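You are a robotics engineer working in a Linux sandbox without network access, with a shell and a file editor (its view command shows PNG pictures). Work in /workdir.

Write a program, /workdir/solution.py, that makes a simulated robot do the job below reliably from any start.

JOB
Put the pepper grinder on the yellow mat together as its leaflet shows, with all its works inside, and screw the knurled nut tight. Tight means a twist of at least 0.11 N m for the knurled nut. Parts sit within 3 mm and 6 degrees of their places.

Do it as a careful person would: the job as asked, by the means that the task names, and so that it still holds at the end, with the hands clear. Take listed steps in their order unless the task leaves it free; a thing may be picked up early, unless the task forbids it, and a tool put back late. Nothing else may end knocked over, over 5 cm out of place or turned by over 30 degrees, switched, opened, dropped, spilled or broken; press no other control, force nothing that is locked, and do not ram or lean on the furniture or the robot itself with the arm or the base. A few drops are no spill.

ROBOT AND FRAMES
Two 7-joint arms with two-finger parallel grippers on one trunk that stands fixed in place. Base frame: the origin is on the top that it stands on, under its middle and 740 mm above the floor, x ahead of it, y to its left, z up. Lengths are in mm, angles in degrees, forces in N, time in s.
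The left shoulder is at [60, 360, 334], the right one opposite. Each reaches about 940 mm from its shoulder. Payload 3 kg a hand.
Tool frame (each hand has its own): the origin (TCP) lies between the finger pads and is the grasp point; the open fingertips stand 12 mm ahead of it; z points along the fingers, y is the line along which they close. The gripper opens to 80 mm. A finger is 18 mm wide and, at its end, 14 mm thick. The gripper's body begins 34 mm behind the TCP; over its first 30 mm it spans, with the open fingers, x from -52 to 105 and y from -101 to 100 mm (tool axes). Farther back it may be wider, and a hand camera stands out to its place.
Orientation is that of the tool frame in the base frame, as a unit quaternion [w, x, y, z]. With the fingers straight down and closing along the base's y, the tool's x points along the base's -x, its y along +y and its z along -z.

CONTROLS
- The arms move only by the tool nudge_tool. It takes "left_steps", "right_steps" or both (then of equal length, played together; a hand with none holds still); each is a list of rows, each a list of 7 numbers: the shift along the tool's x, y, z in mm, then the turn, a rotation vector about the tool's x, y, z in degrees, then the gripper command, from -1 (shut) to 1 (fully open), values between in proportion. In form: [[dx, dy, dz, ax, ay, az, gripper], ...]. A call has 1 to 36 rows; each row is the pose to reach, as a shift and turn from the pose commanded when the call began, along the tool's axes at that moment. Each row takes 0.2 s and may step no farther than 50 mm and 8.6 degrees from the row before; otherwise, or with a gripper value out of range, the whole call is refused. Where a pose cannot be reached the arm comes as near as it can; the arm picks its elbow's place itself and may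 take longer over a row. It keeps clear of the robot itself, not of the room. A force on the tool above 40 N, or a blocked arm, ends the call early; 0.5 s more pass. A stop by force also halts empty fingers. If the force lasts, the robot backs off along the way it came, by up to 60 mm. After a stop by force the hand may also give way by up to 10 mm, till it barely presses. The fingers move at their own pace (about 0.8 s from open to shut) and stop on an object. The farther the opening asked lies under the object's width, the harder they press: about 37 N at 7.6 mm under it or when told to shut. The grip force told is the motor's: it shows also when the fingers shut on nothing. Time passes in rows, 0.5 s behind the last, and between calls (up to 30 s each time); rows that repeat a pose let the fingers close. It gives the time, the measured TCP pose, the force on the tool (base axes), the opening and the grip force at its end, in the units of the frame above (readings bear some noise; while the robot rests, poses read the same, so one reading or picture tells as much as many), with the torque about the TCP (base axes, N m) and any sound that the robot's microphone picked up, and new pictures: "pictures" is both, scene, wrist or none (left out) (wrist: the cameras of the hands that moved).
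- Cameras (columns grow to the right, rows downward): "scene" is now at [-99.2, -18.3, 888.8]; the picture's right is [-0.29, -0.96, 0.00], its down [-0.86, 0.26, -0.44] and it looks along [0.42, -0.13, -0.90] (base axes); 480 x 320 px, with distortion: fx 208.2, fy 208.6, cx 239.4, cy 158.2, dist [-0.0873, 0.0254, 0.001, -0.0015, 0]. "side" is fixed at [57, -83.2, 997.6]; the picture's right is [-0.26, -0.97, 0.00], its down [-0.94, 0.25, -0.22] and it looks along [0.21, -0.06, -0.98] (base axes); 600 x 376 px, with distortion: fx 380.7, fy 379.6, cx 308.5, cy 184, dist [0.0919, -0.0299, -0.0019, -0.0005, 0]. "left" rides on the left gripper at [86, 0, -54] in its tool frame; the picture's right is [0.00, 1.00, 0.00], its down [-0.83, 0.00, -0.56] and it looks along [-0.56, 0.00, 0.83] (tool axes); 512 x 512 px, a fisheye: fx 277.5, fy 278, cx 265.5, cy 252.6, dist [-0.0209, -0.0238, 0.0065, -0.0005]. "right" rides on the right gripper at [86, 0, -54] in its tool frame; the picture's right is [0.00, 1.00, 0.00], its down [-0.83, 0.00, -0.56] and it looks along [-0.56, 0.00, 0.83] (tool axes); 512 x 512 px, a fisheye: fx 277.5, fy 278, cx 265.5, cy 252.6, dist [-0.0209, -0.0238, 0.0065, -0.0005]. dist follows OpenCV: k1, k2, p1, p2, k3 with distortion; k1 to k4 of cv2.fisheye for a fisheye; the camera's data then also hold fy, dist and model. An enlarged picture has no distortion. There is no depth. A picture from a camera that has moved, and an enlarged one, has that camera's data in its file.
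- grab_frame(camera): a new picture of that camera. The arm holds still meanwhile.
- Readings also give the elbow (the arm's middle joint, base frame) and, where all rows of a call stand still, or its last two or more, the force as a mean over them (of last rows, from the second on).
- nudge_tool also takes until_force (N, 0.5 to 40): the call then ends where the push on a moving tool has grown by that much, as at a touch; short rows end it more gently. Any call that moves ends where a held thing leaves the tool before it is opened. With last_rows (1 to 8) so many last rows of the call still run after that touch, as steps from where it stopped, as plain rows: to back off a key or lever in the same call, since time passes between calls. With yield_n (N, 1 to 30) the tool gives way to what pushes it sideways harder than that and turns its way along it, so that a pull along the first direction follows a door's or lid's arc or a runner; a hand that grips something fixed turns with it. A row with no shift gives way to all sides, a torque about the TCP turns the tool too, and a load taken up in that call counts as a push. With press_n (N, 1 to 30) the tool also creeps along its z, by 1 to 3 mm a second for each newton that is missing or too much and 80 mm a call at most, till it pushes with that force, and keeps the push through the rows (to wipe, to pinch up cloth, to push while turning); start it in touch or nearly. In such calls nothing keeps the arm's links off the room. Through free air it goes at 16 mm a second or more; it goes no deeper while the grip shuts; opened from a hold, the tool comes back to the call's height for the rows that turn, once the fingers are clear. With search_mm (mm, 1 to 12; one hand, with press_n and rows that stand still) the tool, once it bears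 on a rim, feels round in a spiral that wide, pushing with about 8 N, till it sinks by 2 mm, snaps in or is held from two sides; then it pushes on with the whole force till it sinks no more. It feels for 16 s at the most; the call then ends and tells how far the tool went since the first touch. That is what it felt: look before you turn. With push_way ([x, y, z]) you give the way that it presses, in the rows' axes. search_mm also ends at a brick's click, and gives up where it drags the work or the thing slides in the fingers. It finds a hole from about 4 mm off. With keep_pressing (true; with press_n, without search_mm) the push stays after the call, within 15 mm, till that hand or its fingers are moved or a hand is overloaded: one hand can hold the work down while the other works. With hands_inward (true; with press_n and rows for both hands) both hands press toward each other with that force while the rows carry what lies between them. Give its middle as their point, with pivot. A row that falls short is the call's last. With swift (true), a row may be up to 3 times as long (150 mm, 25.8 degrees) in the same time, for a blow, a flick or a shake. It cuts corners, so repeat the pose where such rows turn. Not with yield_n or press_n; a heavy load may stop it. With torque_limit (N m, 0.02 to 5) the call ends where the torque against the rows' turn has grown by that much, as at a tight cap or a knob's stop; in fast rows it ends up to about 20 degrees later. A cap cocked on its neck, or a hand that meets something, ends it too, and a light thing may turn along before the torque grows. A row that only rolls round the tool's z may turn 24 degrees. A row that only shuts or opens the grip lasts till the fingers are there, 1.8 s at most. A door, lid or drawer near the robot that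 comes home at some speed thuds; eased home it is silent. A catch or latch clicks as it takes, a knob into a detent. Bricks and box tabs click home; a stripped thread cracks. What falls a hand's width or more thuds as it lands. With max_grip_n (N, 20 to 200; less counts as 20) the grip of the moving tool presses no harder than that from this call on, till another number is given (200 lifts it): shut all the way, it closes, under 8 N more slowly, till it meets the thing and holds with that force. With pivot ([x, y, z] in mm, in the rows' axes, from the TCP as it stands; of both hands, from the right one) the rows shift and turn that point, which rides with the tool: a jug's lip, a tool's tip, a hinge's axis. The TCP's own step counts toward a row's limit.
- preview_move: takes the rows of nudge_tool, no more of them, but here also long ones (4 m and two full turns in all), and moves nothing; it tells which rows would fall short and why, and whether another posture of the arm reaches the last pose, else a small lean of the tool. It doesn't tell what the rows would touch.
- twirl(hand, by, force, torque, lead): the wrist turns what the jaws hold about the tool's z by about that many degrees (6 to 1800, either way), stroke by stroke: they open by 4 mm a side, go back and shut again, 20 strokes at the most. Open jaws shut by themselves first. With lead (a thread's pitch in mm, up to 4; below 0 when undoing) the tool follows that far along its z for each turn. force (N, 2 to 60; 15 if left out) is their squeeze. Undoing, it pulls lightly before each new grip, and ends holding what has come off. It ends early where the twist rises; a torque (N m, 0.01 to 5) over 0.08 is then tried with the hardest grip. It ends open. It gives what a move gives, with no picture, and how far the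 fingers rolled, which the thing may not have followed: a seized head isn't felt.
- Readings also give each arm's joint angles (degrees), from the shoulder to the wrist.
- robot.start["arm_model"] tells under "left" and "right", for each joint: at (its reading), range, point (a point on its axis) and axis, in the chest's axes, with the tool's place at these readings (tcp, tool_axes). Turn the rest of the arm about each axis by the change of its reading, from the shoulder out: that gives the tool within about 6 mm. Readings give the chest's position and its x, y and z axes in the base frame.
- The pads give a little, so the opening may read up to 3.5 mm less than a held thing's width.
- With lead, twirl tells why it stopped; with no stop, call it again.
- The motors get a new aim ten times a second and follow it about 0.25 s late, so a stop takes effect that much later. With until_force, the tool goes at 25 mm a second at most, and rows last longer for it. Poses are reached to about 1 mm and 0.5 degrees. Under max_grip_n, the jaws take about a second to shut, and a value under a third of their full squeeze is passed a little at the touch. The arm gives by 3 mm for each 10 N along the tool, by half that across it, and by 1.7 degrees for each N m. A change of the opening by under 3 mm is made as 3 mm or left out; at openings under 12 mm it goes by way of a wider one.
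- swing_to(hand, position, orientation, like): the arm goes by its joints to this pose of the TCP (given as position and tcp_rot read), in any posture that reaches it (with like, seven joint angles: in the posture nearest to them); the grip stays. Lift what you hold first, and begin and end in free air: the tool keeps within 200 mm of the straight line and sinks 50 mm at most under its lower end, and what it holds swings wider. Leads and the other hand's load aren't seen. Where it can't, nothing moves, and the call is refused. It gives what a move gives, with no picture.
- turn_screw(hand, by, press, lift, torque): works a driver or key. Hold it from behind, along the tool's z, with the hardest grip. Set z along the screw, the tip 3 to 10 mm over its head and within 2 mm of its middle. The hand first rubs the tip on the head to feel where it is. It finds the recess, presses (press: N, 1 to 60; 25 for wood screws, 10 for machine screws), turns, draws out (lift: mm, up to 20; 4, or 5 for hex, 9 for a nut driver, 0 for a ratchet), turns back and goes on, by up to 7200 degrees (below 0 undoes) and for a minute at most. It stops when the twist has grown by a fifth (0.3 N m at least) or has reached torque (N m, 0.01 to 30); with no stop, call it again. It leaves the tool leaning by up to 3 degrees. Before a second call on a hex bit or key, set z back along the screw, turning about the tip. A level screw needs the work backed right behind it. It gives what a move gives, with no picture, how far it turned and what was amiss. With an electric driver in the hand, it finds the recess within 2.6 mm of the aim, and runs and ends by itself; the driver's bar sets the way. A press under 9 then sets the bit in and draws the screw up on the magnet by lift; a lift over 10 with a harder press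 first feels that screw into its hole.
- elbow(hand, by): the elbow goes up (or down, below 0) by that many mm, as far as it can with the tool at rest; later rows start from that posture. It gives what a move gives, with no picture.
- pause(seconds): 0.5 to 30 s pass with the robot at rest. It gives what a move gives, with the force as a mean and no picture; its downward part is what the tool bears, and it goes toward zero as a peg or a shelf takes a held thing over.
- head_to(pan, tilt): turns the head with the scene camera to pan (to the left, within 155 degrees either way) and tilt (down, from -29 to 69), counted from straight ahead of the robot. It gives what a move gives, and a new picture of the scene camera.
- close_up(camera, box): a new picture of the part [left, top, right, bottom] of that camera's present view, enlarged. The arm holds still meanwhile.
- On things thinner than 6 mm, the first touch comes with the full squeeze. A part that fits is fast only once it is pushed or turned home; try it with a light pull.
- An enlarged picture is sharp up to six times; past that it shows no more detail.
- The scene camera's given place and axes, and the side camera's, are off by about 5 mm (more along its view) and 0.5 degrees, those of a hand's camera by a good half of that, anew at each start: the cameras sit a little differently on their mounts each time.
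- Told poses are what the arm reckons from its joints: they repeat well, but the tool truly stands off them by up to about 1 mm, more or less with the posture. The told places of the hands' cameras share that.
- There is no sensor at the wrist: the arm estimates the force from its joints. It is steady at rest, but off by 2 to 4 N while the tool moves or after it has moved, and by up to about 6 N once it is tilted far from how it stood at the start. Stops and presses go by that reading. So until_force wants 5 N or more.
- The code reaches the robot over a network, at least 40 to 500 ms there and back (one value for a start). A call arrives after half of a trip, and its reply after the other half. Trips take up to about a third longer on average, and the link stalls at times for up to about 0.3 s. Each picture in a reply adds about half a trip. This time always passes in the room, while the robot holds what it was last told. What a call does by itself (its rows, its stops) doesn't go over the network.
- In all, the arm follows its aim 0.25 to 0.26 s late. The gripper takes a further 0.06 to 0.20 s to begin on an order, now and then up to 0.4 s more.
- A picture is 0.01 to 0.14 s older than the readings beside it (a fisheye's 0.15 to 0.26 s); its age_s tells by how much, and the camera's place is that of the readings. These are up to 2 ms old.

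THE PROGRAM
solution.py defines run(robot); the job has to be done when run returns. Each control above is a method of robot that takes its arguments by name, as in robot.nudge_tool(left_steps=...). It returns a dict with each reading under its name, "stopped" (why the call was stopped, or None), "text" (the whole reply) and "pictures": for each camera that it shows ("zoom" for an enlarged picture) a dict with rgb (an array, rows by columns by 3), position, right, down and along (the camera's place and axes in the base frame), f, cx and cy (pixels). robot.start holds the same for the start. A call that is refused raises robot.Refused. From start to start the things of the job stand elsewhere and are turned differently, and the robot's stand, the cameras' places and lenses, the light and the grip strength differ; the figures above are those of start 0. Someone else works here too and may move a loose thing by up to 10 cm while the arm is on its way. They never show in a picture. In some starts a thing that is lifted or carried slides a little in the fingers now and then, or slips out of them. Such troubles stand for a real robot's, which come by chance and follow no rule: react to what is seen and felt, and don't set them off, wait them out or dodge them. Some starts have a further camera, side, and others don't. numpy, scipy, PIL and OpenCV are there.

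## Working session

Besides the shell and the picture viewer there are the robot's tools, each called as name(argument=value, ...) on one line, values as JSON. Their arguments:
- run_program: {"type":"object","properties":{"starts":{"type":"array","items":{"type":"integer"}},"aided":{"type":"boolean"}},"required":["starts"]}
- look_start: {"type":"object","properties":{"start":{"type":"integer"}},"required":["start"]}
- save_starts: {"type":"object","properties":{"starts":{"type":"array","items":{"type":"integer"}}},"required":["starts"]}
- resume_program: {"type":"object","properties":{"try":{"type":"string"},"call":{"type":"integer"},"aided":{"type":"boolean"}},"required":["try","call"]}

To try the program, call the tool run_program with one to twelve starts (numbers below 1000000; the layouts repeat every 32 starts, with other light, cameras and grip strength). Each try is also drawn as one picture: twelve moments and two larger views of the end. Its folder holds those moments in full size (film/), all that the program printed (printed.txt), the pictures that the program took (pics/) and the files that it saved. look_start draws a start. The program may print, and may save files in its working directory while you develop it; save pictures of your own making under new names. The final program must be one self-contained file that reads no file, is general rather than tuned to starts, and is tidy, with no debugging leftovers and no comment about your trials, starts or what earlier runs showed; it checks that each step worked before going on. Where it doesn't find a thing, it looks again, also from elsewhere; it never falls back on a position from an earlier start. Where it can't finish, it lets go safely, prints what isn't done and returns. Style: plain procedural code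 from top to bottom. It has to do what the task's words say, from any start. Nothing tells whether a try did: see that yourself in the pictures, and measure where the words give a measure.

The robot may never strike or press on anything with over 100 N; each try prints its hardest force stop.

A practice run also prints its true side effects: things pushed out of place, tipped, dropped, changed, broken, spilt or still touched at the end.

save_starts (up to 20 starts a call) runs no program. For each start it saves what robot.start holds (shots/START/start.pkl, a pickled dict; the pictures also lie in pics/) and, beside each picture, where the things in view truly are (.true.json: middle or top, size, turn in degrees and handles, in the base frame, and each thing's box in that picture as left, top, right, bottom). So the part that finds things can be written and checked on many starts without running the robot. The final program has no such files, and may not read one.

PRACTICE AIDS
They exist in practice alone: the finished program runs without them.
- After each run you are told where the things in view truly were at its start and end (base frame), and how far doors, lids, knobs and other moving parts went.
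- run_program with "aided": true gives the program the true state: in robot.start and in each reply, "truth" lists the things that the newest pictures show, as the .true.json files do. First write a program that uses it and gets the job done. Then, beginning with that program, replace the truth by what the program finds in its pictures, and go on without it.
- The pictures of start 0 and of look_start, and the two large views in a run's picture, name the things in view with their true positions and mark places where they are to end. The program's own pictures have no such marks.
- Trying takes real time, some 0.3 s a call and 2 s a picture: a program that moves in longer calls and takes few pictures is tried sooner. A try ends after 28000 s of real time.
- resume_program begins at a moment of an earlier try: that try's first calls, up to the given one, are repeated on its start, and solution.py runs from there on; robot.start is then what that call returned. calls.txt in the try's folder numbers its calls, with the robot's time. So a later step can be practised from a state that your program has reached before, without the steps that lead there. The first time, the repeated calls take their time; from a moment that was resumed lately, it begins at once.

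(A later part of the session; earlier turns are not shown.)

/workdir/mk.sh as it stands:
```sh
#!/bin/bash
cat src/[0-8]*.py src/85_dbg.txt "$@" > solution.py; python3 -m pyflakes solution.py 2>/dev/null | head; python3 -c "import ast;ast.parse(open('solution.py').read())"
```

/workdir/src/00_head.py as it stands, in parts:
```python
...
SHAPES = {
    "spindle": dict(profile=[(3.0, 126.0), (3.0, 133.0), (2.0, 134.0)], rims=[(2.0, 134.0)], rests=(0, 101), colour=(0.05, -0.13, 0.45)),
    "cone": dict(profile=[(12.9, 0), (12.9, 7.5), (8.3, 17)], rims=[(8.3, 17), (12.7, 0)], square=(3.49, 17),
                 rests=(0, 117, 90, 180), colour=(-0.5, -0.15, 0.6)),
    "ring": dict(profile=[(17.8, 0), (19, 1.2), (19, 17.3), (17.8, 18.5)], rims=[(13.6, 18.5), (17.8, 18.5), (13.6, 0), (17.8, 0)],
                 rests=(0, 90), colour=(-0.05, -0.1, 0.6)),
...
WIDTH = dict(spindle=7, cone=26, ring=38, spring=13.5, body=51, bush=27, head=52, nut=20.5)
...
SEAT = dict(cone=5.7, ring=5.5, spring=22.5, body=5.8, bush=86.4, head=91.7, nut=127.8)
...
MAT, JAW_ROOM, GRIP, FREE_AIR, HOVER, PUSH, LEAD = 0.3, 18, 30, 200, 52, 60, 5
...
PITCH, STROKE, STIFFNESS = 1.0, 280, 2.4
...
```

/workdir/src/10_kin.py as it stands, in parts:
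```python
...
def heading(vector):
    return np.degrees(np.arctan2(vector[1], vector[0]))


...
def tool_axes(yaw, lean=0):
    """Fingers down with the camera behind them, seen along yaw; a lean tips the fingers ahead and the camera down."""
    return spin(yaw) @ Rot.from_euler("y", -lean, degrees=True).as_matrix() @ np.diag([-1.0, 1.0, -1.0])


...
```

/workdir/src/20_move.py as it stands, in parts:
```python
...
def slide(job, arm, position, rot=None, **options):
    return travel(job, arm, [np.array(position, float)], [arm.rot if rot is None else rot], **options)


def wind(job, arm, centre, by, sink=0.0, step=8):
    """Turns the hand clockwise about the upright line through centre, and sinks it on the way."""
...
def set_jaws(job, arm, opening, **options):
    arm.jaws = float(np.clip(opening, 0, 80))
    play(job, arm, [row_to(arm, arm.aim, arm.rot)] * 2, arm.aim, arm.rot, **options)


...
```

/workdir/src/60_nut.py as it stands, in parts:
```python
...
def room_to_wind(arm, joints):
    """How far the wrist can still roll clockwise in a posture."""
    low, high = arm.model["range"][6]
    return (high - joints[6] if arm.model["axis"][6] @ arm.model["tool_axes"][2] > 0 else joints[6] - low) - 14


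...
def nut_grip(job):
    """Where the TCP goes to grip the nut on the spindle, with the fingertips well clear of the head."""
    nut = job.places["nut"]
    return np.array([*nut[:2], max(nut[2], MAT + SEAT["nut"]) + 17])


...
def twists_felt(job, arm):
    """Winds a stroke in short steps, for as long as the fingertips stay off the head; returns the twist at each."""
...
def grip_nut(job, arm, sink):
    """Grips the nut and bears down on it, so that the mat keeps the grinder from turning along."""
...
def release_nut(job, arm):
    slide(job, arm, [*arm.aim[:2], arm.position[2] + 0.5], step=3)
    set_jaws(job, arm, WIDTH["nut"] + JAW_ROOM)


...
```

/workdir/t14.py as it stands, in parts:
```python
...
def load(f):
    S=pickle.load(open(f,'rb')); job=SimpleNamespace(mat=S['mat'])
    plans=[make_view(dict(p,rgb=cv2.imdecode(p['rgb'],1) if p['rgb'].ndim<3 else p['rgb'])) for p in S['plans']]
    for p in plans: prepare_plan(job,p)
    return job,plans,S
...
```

View /workdir/m.png

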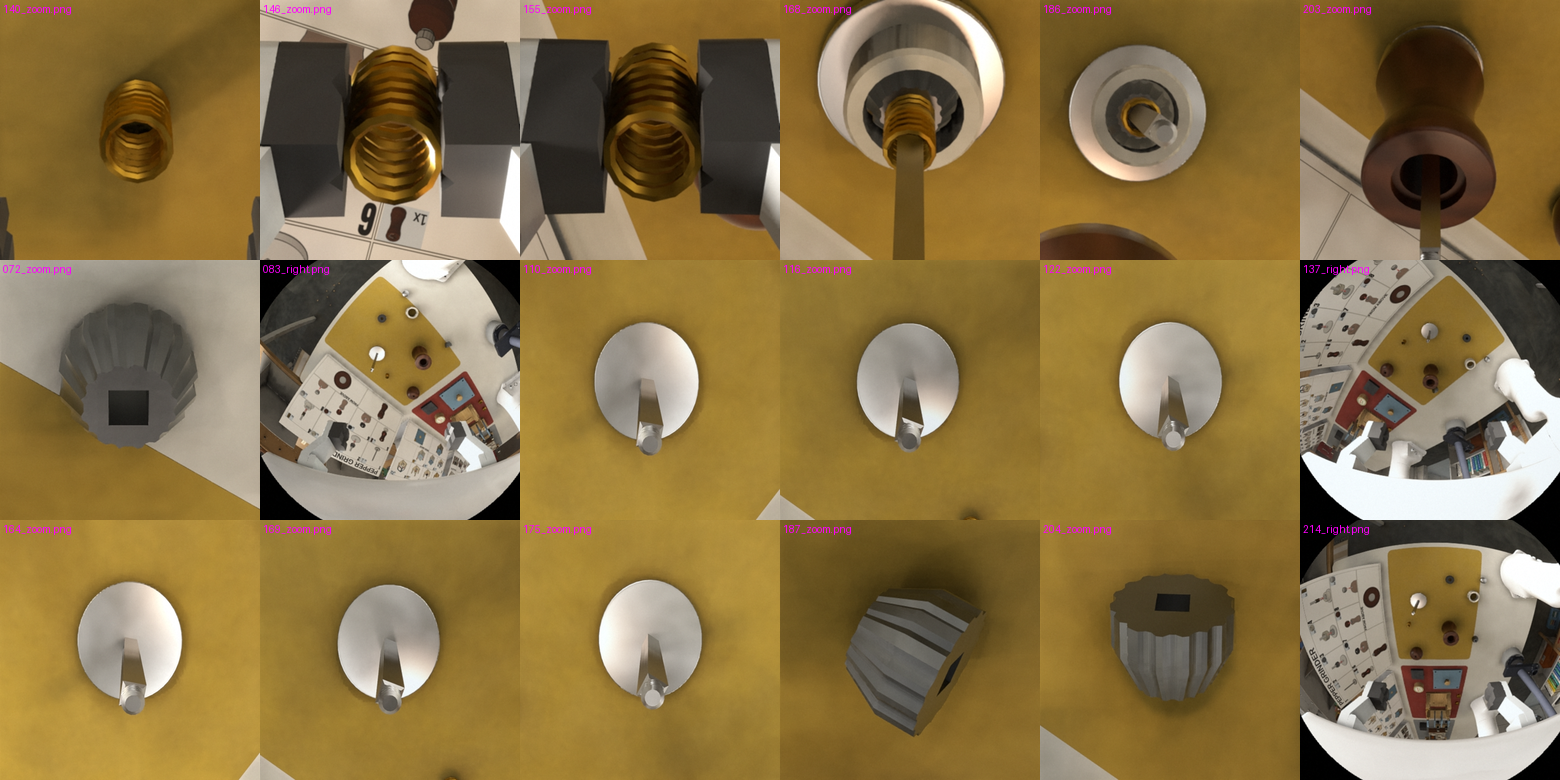

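```bash
cd /workdir && cat src/94_head.txt; sed -n 60,90p src/85_dbg.txt; tail -5 runs/059_start22/log.txt | cut -c1-250; grep -n "head" runs/059_start22/log.txt | cut -c1-220 | tail -12; for s in 65 71 64 73; do echo == $s; tail -150 runs/060_start$s/calls.txt | awk '{printf "%s:%s ", $1, substr($4,1,1)} END {print ""}'; done
```

```text
_mj=make_job
def make_job(robot):
    global START,DONE,MOUNT,LAST
    ys={t['name']:t['centre'] for t in robot.start.get('truth',[])}; print('OUT',robot.start['time_s'])
    START,DONE,MOUNT,LAST=min(CASES,key=lambda c:abs(c[0]-robot.start['time_s']))[1:]
    robot.start['pictures']=pickle.load(open(f'/workdir/shots/{START%32}/start.pkl','rb'))['pictures']
    return _mj(robot)
def _run(robot):
    job=make_job(robot); find_mat(job); arm=job.arms['right']; job.done=DONE; arm.mount=np.array(MOUNT,float); job.spindle_yaw=0
    if arm.mount.any(): arm.mount_doubt=np.zeros(6)
    try:
        slide(job,arm,[*arm.aim[:2],max(arm.aim[2],230)]); measure_mat(job,arm)
        for name in SEAT:
            if name not in job.done: work_on(job,arm,name)
            if name==LAST: break
        print("OUT resumed part done, up to",LAST)
    except (GiveUp,robot.Refused) as reason: print(f"Not finished: {reason}.")
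    stand_clear(job,arm)
                ex=[l[:230] for l in r['text'].split('\n') if l and 'stops so far' not in l and not l.startswith(('left_','right_','chest','head pan','time_s','right joints','left joints'))]
                if m=='preview_move': ex=[e[:150] for e in ex] if 'fall short' in r['text'] else []
                if m in('close_up','grab_frame'): ex=[]
                if ex: print(f'  [{NOW[0]}] >>',m,ex)
                return r
            return g
        setattr(robot,m,wrap(getattr(robot,m),m))
DBG twist 0.148 14 tq,lag,F,z [  0.14   0.17  19.15 142.84] [0.08 0.07 1.64 0.09] 142.7 spindle [ 439. -449.   67.   22.    0.]
DBG net 0.21845930276239695 9.4
  [618] fit 83 look_at_nut nut [ 436.23 -449.37  126.37    0.      0.     -0.  ] d [-0.62 -1.29 -0.36  0.    0.   -0.  ] found [0.6] T [ 438. -449.  136.  106.    0.]
The pepper grinder is put together and its nut is tight.
calls 621 cpu 77.631291367
2:DBG found head on end [ 275.66 -401.96    0.29   -0.     -0.     -0.12] 0.97
9:  [30] survey 1 cpu 7 missing [] {'bush': [0.0, -1.0, 0, np.float64(0.0)], 'head': [-1.0, -1.0, 0, np.float64(0.0)], 'cone': [-0.0, -1.0, 0, np.float64(0.0)], 'ring': [0.0, 1.0, 0, np.float64(0.0)], 'body': [-1.0, 1.0,
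28:  [87] !! truth moved head [ 277. -401.   18. -120.    0.] -> [ 321. -333.   18. -119.    0.]
103:  [279] fit 49 take head [ 273.5  -399.98    0.26   -0.     -0.     -0.07] d [-2.16  1.98 -0.03 -0.   -0.    0.05] found [0.01] T [ 321. -333.   18. -119.    0.]
107:DBG examined head [ 273.42 -400.06    0.26   -0.     -0.      0.08] [0.01] [ 321. -333.   18. -119.    0.]
108:Looking round again: the head is not where it was.
110:DBG found head on end [ 320.19 -333.9     0.29   -0.      0.      0.08] 0.92
112:  [304] survey 2 cpu 2 missing [] {'spindle': [-0.0, -1.0, 0, np.float64(0.0)], 'cone': [-0.0, 0.0, 0, np.float64(0.0)], 'ring': [-0.0, 0.0, 0, np.float64(0.0)], 'spring': [-1.0, -1.0, 0, np.float64(0.0)], 'body': [-
114:  [308] fit 50 take head [ 320.02 -333.6     0.02   -0.      0.     60.5 ] d [-0.17  0.3  -0.28 -0.    0.   60.42] found [0.94] T [ 321. -333.   18. -119.    0.]
115:  [314] fit 51 check_load head [ 320.55 -334.36  199.93   -0.05    0.02   60.73] d [ 0.63 -0.36 -0.79 -0.05  0.02  0.23] found [0.91] T [ 321. -334.  219. -119.    0.]
118:  [322] fit 53 check_load head [ 462.8  -412.71  149.45   -0.08   -0.25   93.32] d [-0.19  0.09  0.12 -0.08 -0.25  0.12] found [0.94] T [ 463. -412.  168.  -86.    0.]
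122:  [334] fit 55 is_seated head [ 435.76 -451.59   91.48   -0.02   -0.13    3.83] d [-0.16  0.22 -0.45 -0.02 -0.13  0.36] found [0.87] T [ 436. -451.  110.  -86.    0.]
== 65
387:c 388:n 389:n 390:n 391:n 392:n 393:n 394:n 395:n 396:c 397:n 398:n 399:n 400:n 401:n 402:n 403:n 404:n 405:c 406:n 407:n 408:n 409:n 410:n 411:n 412:n 413:n 414:c 415:n 416:c 417:n 418:n 419:n 420:n 421:n 422:n 423:n 424:n 425:n 426:n 427:n 428:n 429:n 430:n 431:n 432:n 433:c 434:n 435:n 436:n 437:n 438:n 439:n 440:n 441:n 442:n 443:n 444:n 445:n 446:n 447:n 448:n 449:n 450:n 451:n 452:n 453:n 454:n 455:c 456:n 457:n 458:n 459:n 460:n 461:n 462:n 463:n 464:n 465:n 466:n 467:n 468:n 469:n 470:n 471:n 472:c 473:n 474:n 475:n 476:n 477:n 478:n 479:n 480:n 481:n 482:n 483:n 484:n 485:n 486:n 487:n 488:n 489:n 490:n 491:n 492:n 493:n 494:c 495:n 496:n 497:n 498:n 499:n 500:n 501:n 502:n 503:n 504:n 505:n 506:n 507:n 508:n 509:n 510:n 511:c 512:n 513:n 514:n 515:n 516:n 517:n 518:n 519:n 520:n 521:n 522:n 523:n 524:n 525:n 526:n 527:n 528:n 529:n 530:n 531:n 532:n 533:c 534:n 535:n 536:n 
== 71
831:n 832:n 833:n 834:n 835:n 836:n 837:n 838:n 839:c 840:n 841:n 842:n 843:n 844:n 845:n 846:n 847:n 848:c 849:n 850:n 851:n 852:n 853:n 854:n 855:n 856:n 857:c 858:n 859:n 860:c 861:n 862:n 863:n 864:n 865:n 866:n 867:n 868:n 869:n 870:n 871:n 872:n 873:n 874:n 875:n 876:n 877:c 878:n 879:n 880:n 881:n 882:n 883:n 884:n 885:n 886:n 887:n 888:n 889:n 890:n 891:n 892:n 893:n 894:n 895:n 896:n 897:n 898:n 899:c 900:n 901:n 902:n 903:n 904:n 905:n 906:n 907:n 908:n 909:n 910:n 911:n 912:n 913:n 914:n 915:n 916:c 917:n 918:n 919:n 920:n 921:n 922:n 923:n 924:n 925:n 926:n 927:n 928:n 929:n 930:n 931:n 932:n 933:n 934:n 935:n 936:n 937:n 938:c 939:n 940:n 941:n 942:n 943:n 944:n 945:n 946:n 947:n 948:n 949:n 950:n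 951:n 952:n 953:n 954:n 955:c 956:n 957:n 958:n 959:n 960:n 961:n 962:n 963:n 964:n 965:n 966:n 967:n 968:n 969:n 970:n 971:n 972:n 973:n 974:n 975:n 976:n 977:c 978:n 979:n 980:n 
== 64
377:n 378:n 379:n 380:n 381:n 382:n 383:n 384:n 385:c 386:n 387:n 388:n 389:n 390:n 391:n 392:n 393:n 394:c 395:n 396:n 397:n 398:n 399:n 400:n 401:n 402:n 403:c 404:n 405:n 406:c 407:n 408:n 409:n 410:n 411:n 412:n 413:n 414:n 415:n 416:n 417:n 418:n 419:n 420:n 421:n 422:n 423:c 424:n 425:n 426:n 427:n 428:n 429:n 430:n 431:n 432:n 433:n 434:n 435:n 436:n 437:n 438:n 439:n 440:n 441:n 442:n 443:n 444:n 445:c 446:n 447:n 448:n 449:n 450:n 451:n 452:n 453:n 454:n 455:n 456:n 457:n 458:n 459:n 460:n 461:n 462:c 463:n 464:n 465:n 466:n 467:n 468:n 469:n 470:n 471:n 472:n 473:n 474:n 475:n 476:n 477:n 478:n 479:n 480:n 481:n 482:n 483:n 484:c 485:n 486:n 487:n 488:n 489:n 490:n 491:n 492:n 493:n 494:n 495:n 496:n 497:n 498:n 499:n 500:n 501:c 502:n 503:n 504:n 505:n 506:n 507:n 508:n 509:n 510:n 511:n 512:n 513:n 514:n 515:n 516:n 517:n 518:n 519:n 520:n 521:n 522:n 523:c 524:n 525:n 526:n 
== 73
376:c 377:n 378:n 379:n 380:n 381:n 382:n 383:n 384:n 385:c 386:n 387:n 388:n 389:n 390:n 391:n 392:n 393:n 394:c 395:n 396:n 397:n 398:n 399:n 400:n 401:n 402:n 403:c 404:n 405:c 406:n 407:n 408:n 409:n 410:n 411:n 412:n 413:n 414:n 415:n 416:n 417:n 418:n 419:n 420:n 421:n 422:c 423:n 424:n 425:n 426:n 427:n 428:n 429:n 430:n 431:n 432:n 433:n 434:n 435:n 436:n 437:n 438:n 439:n 440:n 441:n 442:n 443:n 444:c 445:n 446:n 447:n 448:n 449:n 450:n 451:n 452:n 453:n 454:n 455:n 456:n 457:n 458:n 459:n 460:n 461:c 462:n 463:n 464:n 465:n 466:n 467:n 468:n 469:n 470:n 471:n 472:n 473:n 474:n 475:n 476:n 477:n 478:n 479:n 480:n 481:n 482:n 483:c 484:n 485:n 486:n 487:n 488:n 489:n 490:n 491:n 492:n 493:n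 494:n 495:n 496:n 497:n 498:n 499:n 500:c 501:n 502:n 503:n 504:n 505:n 506:n 507:n 508:n 509:n 510:n 511:n 512:n 513:n 514:n 515:n 516:n 517:n 518:n 519:n 520:n 521:n 522:c 523:n 524:n 525:n 
```

```bash
cd /workdir && ls shots/1 shots/1/pics; python - <<'E'
import json,glob
f=glob.glob('shots/1/pics/*right.true.json')[0]
d=json.load(open(f))
d=d if isinstance(d,list) else d.get('things',d)
for t in d:
    if 'grinder' in t['name'] or 'cone' in t['name'] or 'nut' in t['name']: print(t)
E
```

```text
shots/1:
pics
start.pkl

shots/1/pics:
000_left.json
000_left.png
000_left.true.json
000_right.json
000_right.png
000_right.true.json
000_scene.json
000_scene.png
000_scene.true.json
000_side.json
000_side.png
000_side.true.json
{'name': 'grinder spindle', 'centre': [452.0, -218.0, 67.0], 'size': [54.0, 54.0, 134.0], 'yaw': -98.0, 'tilt': 0, 'foot_top_z': [0.0, 135.0], 'box': [440, 184, 500, 244]}
{'name': 'grinding cone', 'centre': [160.0, -256.0, 9.0], 'size': [26.0, 26.0, 17.0], 'yaw': -76.0, 'tilt': 0, 'foot_top_z': [0.0, 17.0], 'box': [442, 18, 475, 48]}
{'name': 'grinder spring', 'centre': [419.0, -290.0, 10.0], 'size': [14.0, 14.0, 20.0], 'yaw': 32.0, 'tilt': 0, 'foot_top_z': [0.0, 20.0], 'box': [422, 173, 437, 187]}
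{'name': 'grinder body', 'centre': [172.0, -98.0, 43.0], 'size': [54.0, 54.0, 86.0], 'yaw': 11.0, 'tilt': 0, 'foot_top_z': [0.0, 86.0], 'box': [493, 44, 534, 98]}
{'name': 'grinder head', 'centre': [336.0, -281.0, 18.0], 'size': [52.0, 52.0, 36.0], 'yaw': -112.0, 'tilt': 0, 'foot_top_z': [0.0, 36.0], 'box': [423, 108, 466, 154]}
{'name': 'knurled nut', 'centre': [266.0, -192.0, 9.0], 'size': [21.0, 21.0, 17.0], 'yaw': 31.0, 'tilt': 0, 'foot_top_z': [0.0, 17.0], 'box': [476, 92, 495, 113]}
```

```bash
cd /workdir && awk '$4=="close_up" && $1>300 {printf "%s ", $1} END {print ""}' runs/060_start65/calls.txt; cat > /tmp/h65.txt <<'E'
_mj=make_job
def make_job(robot):
    robot.start['pictures']=pickle.load(open('/workdir/shots/1/start.pkl','rb'))['pictures']
    return _mj(robot)
def rel(a,b): return (TRUTH[a][3]-TRUTH[b][3]+45)%90-45
_play=play
def play(job,arm,rows,position,rot,**o):
    r=_play(job,arm,rows,position,rot,**o)
    print(f'  [{NOW[0]}] REL head %.0f cone %.0f nut %.0f spindle %.0f'%(rel('head','spindle'),rel('cone','spindle'),(TRUTH['nut'][3]-TRUTH['spindle'][3])%360,TRUTH['spindle'][3]),'z %.1f F %.0f open %.0f'%(arm.position[2],arm.force[2],arm.opening),'tilt',TRUTH['head'][4],TRUTH['spindle'][4],RAW['head'].get('foot_top_z'),RAW['nut'].get('foot_top_z'))
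    return r
def look_at_nut(job,arm):
    slide(job, arm, nut_grip(job), tool_axes(heading(-arm.rot[:, 0])))
    if room_to_wind(arm, arm.joints) < STROKE - 5:
        wind(job, arm, arm.aim, room_to_wind(arm, arm.joints) - STROKE)
    job.robot.close_up(camera='right',box=[150,100,380,330])
    job.places['nut']=np.array([*(TRUTH['nut'][:2]+OFF),MAT+SEAT['nut']-0.5,0,0,0])
    return -0.5
def _run(robot):
    global OFF
    job=make_job(robot); arm=job.arms['right']; job.done=list(SHAPES)[:-1]
    robot.grab_frame(camera='right'); arm.jaws=WIDTH['nut']+JAW_ROOM
    OFF=arm.position[:2]-TRUTH['nut'][:2]; print('OUT off',OFF,arm.position,arm.opening)
    job.places['nut']=np.array([*arm.position[:2],MAT+SEAT['nut'],0,0,0])
    experiment(job,arm)
E
cat > /tmp/p.txt <<'E'
def experiment(job,arm):
    for k in range(3):
        look_at_nut(job,arm); grip_nut(job,arm,2.5); wind(job,arm,arm.aim,STROKE,STROKE/360*PITCH); release_nut(job,arm)
    for k in range(3):
        look_at_nut(job,arm); grip_nut(job,arm,9.5); twists_felt(job,arm); release_nut(job,arm)
E
./mk.sh /tmp/h65.txt /tmp/p.txt
```

```text
307 312 317 322 327 333 338 340 341 351 360 369 378 387 396 405 414 416 433 455 472 494 511 533 
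```

resume_program(try="060_start65", call=387, aided=true)

```text
start 65: the program ran to its end; ended at 940 s after 93 calls; force stops 0; side effects: none; picture: runs/061_start65/film.png
truly, at the start (base frame, mm): grinder spindle middle [452.0, -218.0, 67.0], turned -98.0 degrees; grinding cone middle [160.0, -256.0, 9.0], turned -76.0 degrees; grinding ring middle [290.0, -124.0, 9.0], turned 81.0 degrees; grinder spring middle [419.0, -290.0, 10.0], turned 32.0 degrees; grinder body middle [172.0, -98.0, 43.0], turned 11.0 degrees; guide bush middle [435.0, -100.0, 6.0], turned -82.0 degrees; grinder head middle [336.0, -281.0, 18.0], turned -112.0 degrees; knurled nut middle [266.0, -192.0, 9.0], turned 31.0 degrees; leaflet middle [636.0, -200.0, 133.0], turned -88.0 degrees; cheese slate middle [425.0, 95.0, 7.0], turned -90.0 degrees; goat cheese box middle [425.0, 180.0, 14.0], turned -80.0 degrees; leaflet middle [634.0, 295.0, 133.0], turned -90.0 degrees; leaflet middle [951.0, 105.0, 133.0], turned 90.0 degrees
truly, at the end (base frame, mm): grinder spindle middle [446.0, -217.0, 67.0], turned 101.0 degrees; grinding cone middle [446.0, -217.0, 15.0], turned 10.0 degrees; grinding ring middle [446.0, -217.0, 15.0], turned -22.0 degrees; grinder spring middle [445.0, -216.0, 33.0], turned -7.0 degrees; grinder body middle [446.0, -217.0, 49.0], turned -112.0 degrees; guide bush middle [446.0, -217.0, 92.0], turned 91.0 degrees; grinder head middle [446.0, -217.0, 110.0], turned -178.0 degrees; knurled nut middle [446.0, -217.0, 136.0], turned 42.0 degrees; leaflet middle [636.0, -200.0, 133.0], turned -88.0 degrees; cheese slate middle [425.0, 95.0, 7.0], turned -90.0 degrees; gauze panel middle [346.0, 450.0, 48.0], turned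 -90.0 degrees; gauze panel middle [388.0, 450.0, 48.0], turned -90.0 degrees; gauze panel middle [304.0, 450.0, 48.0], turned -90.0 degrees; gauze panel middle [262.0, 450.0, 48.0], turned -90.0 degrees; cheese safe frame middle [328.0, 295.0, 57.0], turned -90.0 degrees; cheese safe roof middle [290.0, 132.0, 16.0], turned -90.0 degrees
[1] OUT off [-0.1 -0.7] [ 453.9 -219.7  147. ] 38.9
[93] calls 93 cpu 1.081292699
```

```bash
cd /workdir && cp old/final_v2.py solution.py; cut -c1-170 runs/061_start65/log.txt
```

```text
OUT off [-0.1 -0.7] [ 453.9 -219.7  147. ] 38.9
  [2] REL head -3 cone 0 nut 354 spindle -106 z 144.8 F 0 open 39 tilt 0.0 0.0 [94.0, 130.0] [130.0, 147.0]
  [4] REL head -3 cone 0 nut 354 spindle -106 z 144.8 F 0 open 39 tilt 0.0 0.0 [94.0, 130.0] [130.0, 147.0]
  [5] REL head -3 cone 0 nut 354 spindle -106 z 144.8 F 0 open 20 tilt 0.0 0.0 [94.0, 130.0] [130.0, 147.0]
  [6] REL head -3 cone 0 nut 354 spindle -106 z 144.8 F 5 open 20 tilt 0.0 0.0 [94.0, 130.0] [130.0, 147.0]
  [7] REL head -7 cone -1 nut 155 spindle 174 z 144.2 F 6 open 20 tilt 0.0 0.0 [93.0, 130.0] [129.0, 147.0]
  [8] REL head -7 cone -1 nut 155 spindle 174 z 144.3 F 0 open 20 tilt 0.0 0.0 [93.0, 130.0] [129.0, 147.0]
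  [9] REL head -7 cone -1 nut 155 spindle 174 z 144.3 F 0 open 39 tilt 0.0 0.0 [93.0, 130.0] [129.0, 147.0]
  [10] REL head -7 cone -1 nut 155 spindle 174 z 145.3 F -0 open 39 tilt 0.0 0.0 [93.0, 130.0] [129.0, 147.0]
  [11] REL head -7 cone -1 nut 155 spindle 174 z 144.9 F -0 open 39 tilt 0.0 0.0 [93.0, 130.0] [129.0, 147.0]
  [13] REL head -7 cone -1 nut 155 spindle 174 z 144.9 F -0 open 39 tilt 0.0 0.0 [93.0, 130.0] [129.0, 147.0]
  [14] REL head -7 cone -1 nut 155 spindle 174 z 144.9 F -0 open 20 tilt 0.0 0.0 [93.0, 130.0] [130.0, 147.0]
  [15] REL head -7 cone -1 nut 155 spindle 174 z 144.9 F 5 open 20 tilt 0.0 0.0 [93.0, 130.0] [129.0, 147.0]
  [16] REL head -7 cone 0 nut 307 spindle 103 z 144.5 F 9 open 20 tilt 0.0 0.0 [93.0, 129.0] [129.0, 146.0]
  [17] REL head -7 cone 0 nut 307 spindle 103 z 144.7 F 0 open 20 tilt 0.0 0.0 [93.0, 130.0] [129.0, 146.0]
  [18] REL head -7 cone 0 nut 307 spindle 103 z 145.0 F 1 open 39 tilt 0.0 0.0 [93.0, 129.0] [129.0, 146.0]
  [19] REL head -7 cone 0 nut 307 spindle 103 z 145.2 F 1 open 39 tilt 0.0 0.0 [93.0, 129.0] [129.0, 146.0]
  [20] REL head -7 cone 0 nut 307 spindle 103 z 145.0 F 0 open 39 tilt 0.0 0.0 [93.0, 129.0] [129.0, 146.0]
  [22] REL head -7 cone 0 nut 307 spindle 103 z 145.0 F 1 open 39 tilt 0.0 0.0 [93.0, 129.0] [129.0, 146.0]
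  [23] REL head -7 cone 0 nut 307 spindle 103 z 145.0 F 1 open 20 tilt 0.0 0.0 [93.0, 129.0] [129.0, 146.0]
  [24] REL head -7 cone 0 nut 307 spindle 103 z 145.0 F 6 open 20 tilt 0.0 0.0 [93.0, 129.0] [129.0, 146.0]
  [25] REL head -7 cone 0 nut 48 spindle 82 z 144.4 F 6 open 20 tilt 0.0 0.0 [92.0, 128.0] [128.0, 145.0]
  [26] REL head -7 cone 0 nut 48 spindle 82 z 145.0 F -0 open 20 tilt 0.0 0.0 [93.0, 129.0] [129.0, 146.0]
  [27] REL head -7 cone 0 nut 48 spindle 82 z 144.9 F -1 open 39 tilt 0.0 0.0 [92.0, 128.0] [128.0, 145.0]
  [28] REL head -7 cone 0 nut 48 spindle 82 z 145.0 F -1 open 39 tilt 0.0 0.0 [92.0, 128.0] [128.0, 145.0]
  [29] REL head -7 cone 0 nut 48 spindle 82 z 144.9 F 1 open 39 tilt 0.0 0.0 [92.0, 128.0] [128.0, 145.0]
  [31] REL head -7 cone 0 nut 48 spindle 82 z 144.6 F 0 open 39 tilt 0.0 0.0 [92.0, 128.0] [128.0, 145.0]
  [32] REL head -7 cone 0 nut 48 spindle 82 z 144.7 F 1 open 20 tilt 0.0 0.0 [92.0, 128.0] [128.0, 145.0]
  [33] REL head -7 cone -1 nut 47 spindle 83 z 144.9 F 22 open 20 tilt 1.0 1.0 [92.0, 129.0] [128.0, 146.0]
  [34] REL head -7 cone 0 nut 28 spindle 82 z 144.6 F 21 open 20 tilt 1.0 1.0 [92.0, 129.0] [128.0, 145.0]
  [35] REL head -7 cone 0 nut 10 spindle 82 z 143.7 F 21 open 20 tilt 1.0 1.0 [92.0, 128.0] [128.0, 145.0]
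  [36] REL head -8 cone -1 nut 350 spindle 82 z 143.3 F 20 open 20 tilt 0.0 0.0 [92.0, 128.0] [128.0, 145.0]
  [37] REL head -7 cone 0 nut 331 spindle 81 z 143.2 F 19 open 20 tilt 0.0 0.0 [92.0, 128.0] [128.0, 145.0]
  [38] REL head -7 cone 0 nut 317 spindle 76 z 143.3 F 17 open 20 tilt 0.0 0.0 [92.0, 128.0] [128.0, 145.0]
  [39] REL head -8 cone 0 nut 313 spindle 63 z 143.3 F 18 open 20 tilt 0.0 0.0 [92.0, 128.0] [128.0, 145.0]
  [40] REL head -8 cone -1 nut 312 spindle 45 z 143.3 F 18 open 20 tilt 0.0 0.0 [92.0, 128.0] [128.0, 145.0]
  [41] REL head -8 cone 0 nut 312 spindle 26 z 143.3 F 17 open 20 tilt 0.0 0.0 [92.0, 128.0] [128.0, 145.0]
  [42] REL head -7 cone 0 nut 312 spindle 7 z 143.3 F 18 open 20 tilt 0.0 0.0 [92.0, 128.0] [128.0, 145.0]
  [43] REL head -8 cone 0 nut 311 spindle -12 z 143.3 F 18 open 20 tilt 0.0 0.0 [92.0, 128.0] [128.0, 145.0]
  [44] REL head -8 cone -1 nut 310 spindle -31 z 143.3 F 18 open 20 tilt 0.0 0.0 [92.0, 128.0] [128.0, 145.0]
  [45] REL head -7 cone 0 nut 311 spindle -51 z 143.3 F 19 open 20 tilt 0.0 0.0 [92.0, 128.0] [128.0, 145.0]
  [46] REL head -8 cone 0 nut 310 spindle -70 z 143.4 F 18 open 20 tilt 0.0 0.0 [92.0, 128.0] [128.0, 145.0]
  [47] REL head -8 cone 0 nut 310 spindle -89 z 143.4 F 17 open 20 tilt 0.0 0.0 [92.0, 128.0] [128.0, 145.0]
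DBG twist 0.113 14 tq,lag,F,z [  0.09   0.15  18.33 143.34] [0.07 0.09 1.19 0.11] 143.4 spindle [ 452. -216.   67.  -89.    0.]
  [48] !! truth moved cone [ 452. -216.   14. -179.    0.] -> [ 448. -217.   15. -179.    0.]
  [48] REL head -8 cone 0 nut 310 spindle -89 z 143.5 F 0 open 20 tilt 0.0 0.0 [92.0, 128.0] [128.0, 145.0]
  [49] REL head -8 cone 0 nut 310 spindle -89 z 144.1 F 0 open 39 tilt 0.0 0.0 [92.0, 128.0] [128.0, 145.0]
  [50] REL head -8 cone 0 nut 310 spindle -89 z 145.4 F 0 open 39 tilt 0.0 0.0 [92.0, 128.0] [128.0, 145.0]
  [51] REL head -8 cone 0 nut 310 spindle -89 z 145.1 F 0 open 39 tilt 0.0 0.0 [92.0, 128.0] [128.0, 145.0]
  [53] REL head -8 cone 0 nut 310 spindle -89 z 144.9 F 0 open 39 tilt 0.0 0.0 [92.0, 128.0] [128.0, 145.0]
  [54] REL head -8 cone 0 nut 310 spindle -89 z 144.9 F 0 open 20 tilt 0.0 0.0 [92.0, 128.0] [128.0, 145.0]
  [55] REL head -8 cone 0 nut 310 spindle -89 z 145.0 F 22 open 20 tilt 1.0 1.0 [92.0, 128.0] [128.0, 145.0]
  [56] REL head -8 cone 0 nut 309 spindle -101 z 143.3 F 18 open 20 tilt 0.0 0.0 [92.0, 128.0] [128.0, 145.0]
  [57] REL head -8 cone 0 nut 309 spindle -120 z 143.2 F 18 open 20 tilt 0.0 0.0 [92.0, 128.0] [128.0, 145.0]
  [58] REL head -8 cone -1 nut 308 spindle -139 z 143.2 F 19 open 20 tilt 0.0 0.0 [92.0, 128.0] [128.0, 145.0]
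  [59] REL head -8 cone -1 nut 308 spindle -158 z 143.1 F 18 open 20 tilt 0.0 0.0 [92.0, 128.0] [128.0, 145.0]
  [60] REL head -8 cone 0 nut 308 spindle -178 z 143.4 F 18 open 20 tilt 0.0 0.0 [92.0, 128.0] [128.0, 145.0]
  [61] REL head -8 cone 0 nut 307 spindle 163 z 143.2 F 19 open 20 tilt 0.0 0.0 [92.0, 128.0] [128.0, 145.0]
  [62] REL head -9 cone -1 nut 307 spindle 144 z 143.2 F 18 open 20 tilt 0.0 0.0 [92.0, 128.0] [128.0, 145.0]
  [63] REL head -8 cone -1 nut 307 spindle 124 z 143.2 F 18 open 20 tilt 0.0 0.0 [92.0, 128.0] [128.0, 145.0]
  [64] REL head -9 cone -1 nut 306 spindle 105 z 143.2 F 17 open 20 tilt 0.0 0.0 [92.0, 128.0] [128.0, 145.0]
  [65] REL head -8 cone 0 nut 306 spindle 85 z 143.4 F 19 open 20 tilt 0.0 0.0 [92.0, 128.0] [128.0, 145.0]
  [66] REL head -9 cone -1 nut 305 spindle 66 z 143.4 F 19 open 20 tilt 0.0 0.0 [92.0, 128.0] [128.0, 145.0]
  [67] REL head -8 cone 0 nut 306 spindle 46 z 143.4 F 19 open 20 tilt 0.0 0.0 [92.0, 128.0] [128.0, 145.0]
  [68] REL head -8 cone 0 nut 306 spindle 26 z 143.4 F 18 open 20 tilt 0.0 0.0 [92.0, 128.0] [128.0, 145.0]
  [69] REL head -8 cone 0 nut 305 spindle 7 z 143.4 F 19 open 20 tilt 0.0 0.0 [92.0, 128.0] [128.0, 145.0]
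DBG twist 0.175 14 tq,lag,F,z [  0.16   0.21  18.4  143.28] [0.06 0.07 0.59 0.11] 143.4 spindle [ 449. -216.   67.    7.    0.]
  [70] REL head -9 cone -1 nut 305 spindle 7 z 143.3 F 1 open 20 tilt 0.0 0.0 [92.0, 128.0] [128.0, 145.0]
  [71] REL head -9 cone 0 nut 305 spindle 7 z 143.5 F 2 open 39 tilt 0.0 0.0 [92.0, 128.0] [128.0, 145.0]
  [72] REL head -9 cone 0 nut 305 spindle 7 z 145.3 F 1 open 39 tilt 0.0 0.0 [92.0, 128.0] [128.0, 145.0]
  [73] REL head -9 cone 0 nut 305 spindle 7 z 144.9 F -0 open 39 tilt 0.0 0.0 [92.0, 128.0] [128.0, 145.0]
  [75] REL head -9 cone 0 nut 305 spindle 7 z 144.9 F 0 open 39 tilt 0.0 0.0 [92.0, 128.0] [128.0, 145.0]
  [76] REL head -8 cone 0 nut 305 spindle 7 z 144.8 F 0 open 20 tilt 0.0 0.0 [92.0, 128.0] [128.0, 145.0]
  [77] REL head -8 cone 0 nut 305 spindle 7 z 145.0 F 22 open 20 tilt 1.0 1.0 [92.0, 129.0] [128.0, 145.0]
  [78] REL head -9 cone -1 nut 304 spindle -6 z 143.4 F 18 open 20 tilt 0.0 0.0 [92.0, 128.0] [128.0, 145.0]
  [79] REL head -8 cone 0 nut 304 spindle -25 z 143.3 F 18 open 20 tilt 0.0 0.0 [92.0, 128.0] [128.0, 145.0]
  [80] REL head -9 cone -1 nut 304 spindle -44 z 143.3 F 18 open 20 tilt 0.0 0.0 [92.0, 128.0] [128.0, 145.0]
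  [81] REL head -8 cone 0 nut 304 spindle -64 z 143.3 F 18 open 20 tilt 0.0 0.0 [92.0, 128.0] [128.0, 145.0]
  [82] REL head -9 cone -1 nut 303 spindle -83 z 143.3 F 17 open 20 tilt 0.0 0.0 [92.0, 128.0] [128.0, 145.0]
  [83] REL head -8 cone 0 nut 304 spindle -103 z 143.3 F 17 open 20 tilt 0.0 0.0 [92.0, 128.0] [128.0, 145.0]
  [84] REL head -8 cone 0 nut 303 spindle -122 z 143.3 F 18 open 20 tilt 0.0 0.0 [92.0, 128.0] [128.0, 145.0]
  [85] REL head -8 cone 0 nut 303 spindle -142 z 143.3 F 16 open 20 tilt 0.0 0.0 [92.0, 128.0] [128.0, 145.0]
  [86] REL head -9 cone -1 nut 302 spindle -161 z 143.3 F 17 open 20 tilt 0.0 0.0 [92.0, 128.0] [128.0, 145.0]
  [87] REL head -8 cone 0 nut 303 spindle 179 z 143.2 F 19 open 20 tilt 0.0 0.0 [92.0, 128.0] [128.0, 145.0]
  [88] REL head -8 cone 0 nut 303 spindle 159 z 143.3 F 19 open 20 tilt 0.0 0.0 [92.0, 128.0] [128.0, 145.0]
  [89] REL head -9 cone -1 nut 302 spindle 140 z 143.3 F 21 open 20 tilt 0.0 0.0 [92.0, 128.0] [128.0, 145.0]
  [90] REL head -8 cone 0 nut 302 spindle 120 z 143.3 F 18 open 20 tilt 0.0 0.0 [92.0, 128.0] [128.0, 145.0]
  [91] REL head -9 cone -1 nut 301 spindle 101 z 143.3 F 18 open 20 tilt 0.0 0.0 [92.0, 128.0] [128.0, 145.0]
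DBG twist 0.157 14 tq,lag,F,z [  0.15   0.17  18.18 143.29] [0.05 0.06 1.09 0.03] 143.3 spindle [ 449. -216.   67.  101.    0.]
  [92] REL head -8 cone 0 nut 302 spindle 100 z 143.4 F 1 open 20 tilt 0.0 0.0 [92.0, 128.0] [128.0, 145.0]
  [93] REL head -9 cone -1 nut 301 spindle 101 z 143.6 F 1 open 39 tilt 0.0 0.0 [92.0, 128.0] [128.0, 145.0]
calls 93 cpu 1.081292699
```

```bash
cd /workdir && sed -i "s/'tilt',TRUTH\['head'\]\[4\]/'body %.0f bush %.0f ring %.0f spring %.0f'%tuple((TRUTH[n][3]-TRUTH['spindle'][3])%360 if n in TRUTH else -1 for n in ('body','bush','ring','spring')),RAW['body'].get('foot_top_z'),'tilt',TRUTH['head'][4]/" /tmp/h65.txt && cat > /tmp/p.txt <<'E'
def experiment(job,arm):
    look_at_nut(job,arm); grip_nut(job,arm,2.5)
    for k in range(14): wind(job,arm,arm.aim,20,20/360*PITCH)
    print('--- back')
    for k in range(8): wind(job,arm,arm.aim,-10)
    print('--- forth')
    for k in range(8): wind(job,arm,arm.aim,10)
    release_nut(job,arm)
    print('--- head')
    look_at_nut(job,arm); wind(job,arm,arm.aim,100)
    set_jaws(job,arm,70); slide(job,arm,[*arm.aim[:2],118],step=4); set_jaws(job,arm,0,max_grip_n=30)
    for by in [-3]*8+[3]*10+[-3]*8: wind(job,arm,arm.aim,by)
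    set_jaws(job,arm,70); slide(job,arm,[*arm.aim[:2],170],step=4)
E
./mk.sh /tmp/h65.txt /tmp/p.txt
```

```text
(no output)
```

resume_program(try="060_start65", call=387, aided=true)

```text
start 65: the program crashed; ended at 761 s after 2 calls; force stops 0; side effects: none; picture: runs/062_start65/film.png
truly, at the start (base frame, mm): grinder spindle middle [452.0, -218.0, 67.0], turned -98.0 degrees; grinding cone middle [160.0, -256.0, 9.0], turned -76.0 degrees; grinding ring middle [290.0, -124.0, 9.0], turned 81.0 degrees; grinder spring middle [419.0, -290.0, 10.0], turned 32.0 degrees; grinder body middle [172.0, -98.0, 43.0], turned 11.0 degrees; guide bush middle [435.0, -100.0, 6.0], turned -82.0 degrees; grinder head middle [336.0, -281.0, 18.0], turned -112.0 degrees; knurled nut middle [266.0, -192.0, 9.0], turned 31.0 degrees; leaflet middle [636.0, -200.0, 133.0], turned -88.0 degrees; cheese slate middle [425.0, 95.0, 7.0], turned -90.0 degrees; goat cheese box middle [425.0, 180.0, 14.0], turned -80.0 degrees; leaflet middle [634.0, 295.0, 133.0], turned -90.0 degrees; leaflet middle [951.0, 105.0, 133.0], turned 90.0 degrees
truly, at the end (base frame, mm): grinder spindle middle [454.0, -219.0, 67.0], turned -106.0 degrees; grinder body middle [454.0, -219.0, 49.0], turned 42.0 degrees; grinder head middle [454.0, -219.0, 112.0], turned -19.0 degrees; knurled nut middle [454.0, -219.0, 139.0], turned -112.0 degrees; leaflet middle [636.0, -200.0, 133.0], turned -88.0 degrees; cheese slate middle [425.0, 95.0, 7.0], turned -90.0 degrees; gauze panel middle [346.0, 450.0, 48.0], turned -90.0 degrees; gauze panel middle [388.0, 450.0, 48.0], turned -90.0 degrees; gauze panel middle [304.0, 450.0, 48.0], turned -90.0 degrees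; gauze panel middle [262.0, 450.0, 48.0], turned -90.0 degrees; cheese safe frame middle [328.0, 295.0, 57.0], turned -90.0 degrees; cheese safe roof middle [290.0, 132.0, 16.0], turned -90.0 degrees; goat cheese box middle [425.0, 180.0, 14.0], turned -80.0 degrees; panel holder middle [325.0, 450.0, 9.0], turned -90.0 degrees; thumb nut middle [219.0, 330.0, 8.0], turned -90.0 degrees; leaflet middle [634.0, 295.0, 133.0], turned -90.0 degrees
[1] OUT off [-0.2 -0.9] [ 453.8 -219.9  146.9] 38.9
[2] calls 2 cpu 0.296407166
Traceback (most recent call last):
  File "solution.py", line 1760, in run
    try: _run(robot)
         ~~~~^^^^^^^
  File "solution.py", line 1810, in _run
    experiment(job,arm)
    ~~~~~~~~~~^^^^^^^^^
  File "solution.py", line 1812, in experiment
    look_at_nut(job,arm); grip_nut(job,arm,2.5)
    ~~~~~~~~~~~^^^^^^^^^
  File "solution.py", line 1798, in look_at_nut
    slide(job, arm, nut_grip(job), tool_axes(heading(-arm.rot[:, 0])))
    ~~~~~^^^^^^^^^^^^^^^^^^^^^^^^^^^^^^^^^^^^^^^^^^^^^^^^^^^^^^^^^^^^^
  File "solution.py", line 372, in slide
    return travel(job, arm, [np.array(position, float)], [arm.rot if rot is None else rot], **options)
  File "solution.py", line 368, in travel
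    return play(job, arm, np.array(rows[1:]).tolist(), np.array(path[-1], float), rots[-1], **options)
  File "solution.py", line 1795, in play
    print(f'  [{NOW[0]}] REL head %.0f cone %.0f nut %.0f spindle %.0f'%(rel('head','spindle'),rel('cone','spindle'),(TRUTH['nut'][3]-TRUTH['spindle'][3])%360,TRUTH['spindle'][3]),'z %.1f F %.0f open %.0f'%(arm.position[2],arm.force[2],arm.opening),'body %.0f bush %.0f ring %.0f spring %.0f'%tuple((TRUTH[n][3]-TRUTH['spindle'][3])%360 if n in TRUTH else -1 for n in ('body','bush','ring','spring')),RAW['body'].get('foot_top_z'),'tilt',TRUTH['head'][4],TRUTH['spindle'][4],RAW['head'].get('foot_top_z'),RAW['nut'].get('foot_top_z'))
                                                                                               ~~~^^^^^^^^^^^^^^^^^^
  File "solution.py", line 1791, in rel
    def rel(a,b): return (TRUTH[a][3]-TRUTH[b][3]+45)%90-45
                          ~~~~~^^^
KeyError: 'cone'
```

```bash
cd /workdir && cp old/final_v2.py solution.py; cut -c1-190 runs/062_start65/log.txt
```

```text
OUT off [-0.2 -0.9] [ 453.8 -219.9  146.9] 38.9
calls 2 cpu 0.296407166
```

```bash
cd /workdir && sed -i "s/^def rel(a,b): return .*/def rel(a,b): return (TRUTH[a][3]-TRUTH[b][3]+45)%90-45 if a in TRUTH else 99/" /tmp/h65.txt && ./mk.sh /tmp/h65.txt /tmp/p.txt
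```

```text
(no output)
```

resume_program(try="060_start65", call=387, aided=true)

```text
start 65: the program ran to its end; ended at 851 s after 73 calls; force stops 0; side effects: none; picture: runs/063_start65/film.png
truly, at the start (base frame, mm): grinder spindle middle [452.0, -218.0, 67.0], turned -98.0 degrees; grinding cone middle [160.0, -256.0, 9.0], turned -76.0 degrees; grinding ring middle [290.0, -124.0, 9.0], turned 81.0 degrees; grinder spring middle [419.0, -290.0, 10.0], turned 32.0 degrees; grinder body middle [172.0, -98.0, 43.0], turned 11.0 degrees; guide bush middle [435.0, -100.0, 6.0], turned -82.0 degrees; grinder head middle [336.0, -281.0, 18.0], turned -112.0 degrees; knurled nut middle [266.0, -192.0, 9.0], turned 31.0 degrees; leaflet middle [636.0, -200.0, 133.0], turned -88.0 degrees; cheese slate middle [425.0, 95.0, 7.0], turned -90.0 degrees; goat cheese box middle [425.0, 180.0, 14.0], turned -80.0 degrees; leaflet middle [634.0, 295.0, 133.0], turned -90.0 degrees; leaflet middle [951.0, 105.0, 133.0], turned 90.0 degrees
truly, at the end (base frame, mm): grinder spindle middle [453.0, -219.0, 67.0], turned -157.0 degrees; grinder body middle [453.0, -219.0, 49.0], turned -9.0 degrees; grinder head middle [453.0, -219.0, 111.0], turned -60.0 degrees; knurled nut middle [453.0, -219.0, 138.0], turned -25.0 degrees; leaflet middle [636.0, -200.0, 133.0], turned -88.0 degrees; cheese slate middle [425.0, 95.0, 7.0], turned -90.0 degrees; gauze panel middle [346.0, 450.0, 48.0], turned -90.0 degrees; gauze panel middle [388.0, 450.0, 48.0], turned -90.0 degrees; gauze panel middle [304.0, 450.0, 48.0], turned -90.0 degrees; gauze panel middle [262.0, 450.0, 48.0], turned -90.0 degrees; cheese safe frame middle [328.0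, 295.0, 57.0], turned -90.0 degrees; cheese safe roof middle [290.0, 132.0, 16.0], turned -90.0 degrees; panel holder middle [325.0, 450.0, 9.0], turned -90.0 degrees; goat cheese box middle [425.0, 180.0, 14.0], turned -80.0 degrees; thumb nut middle [219.0, 330.0, 8.0], turned -90.0 degrees; leaflet middle [634.0, 295.0, 133.0], turned -90.0 degrees
[1] OUT off [-0.2 -0.9] [ 453.8 -219.9  146.9] 38.9
[73] calls 73 cpu 0.516288066
```

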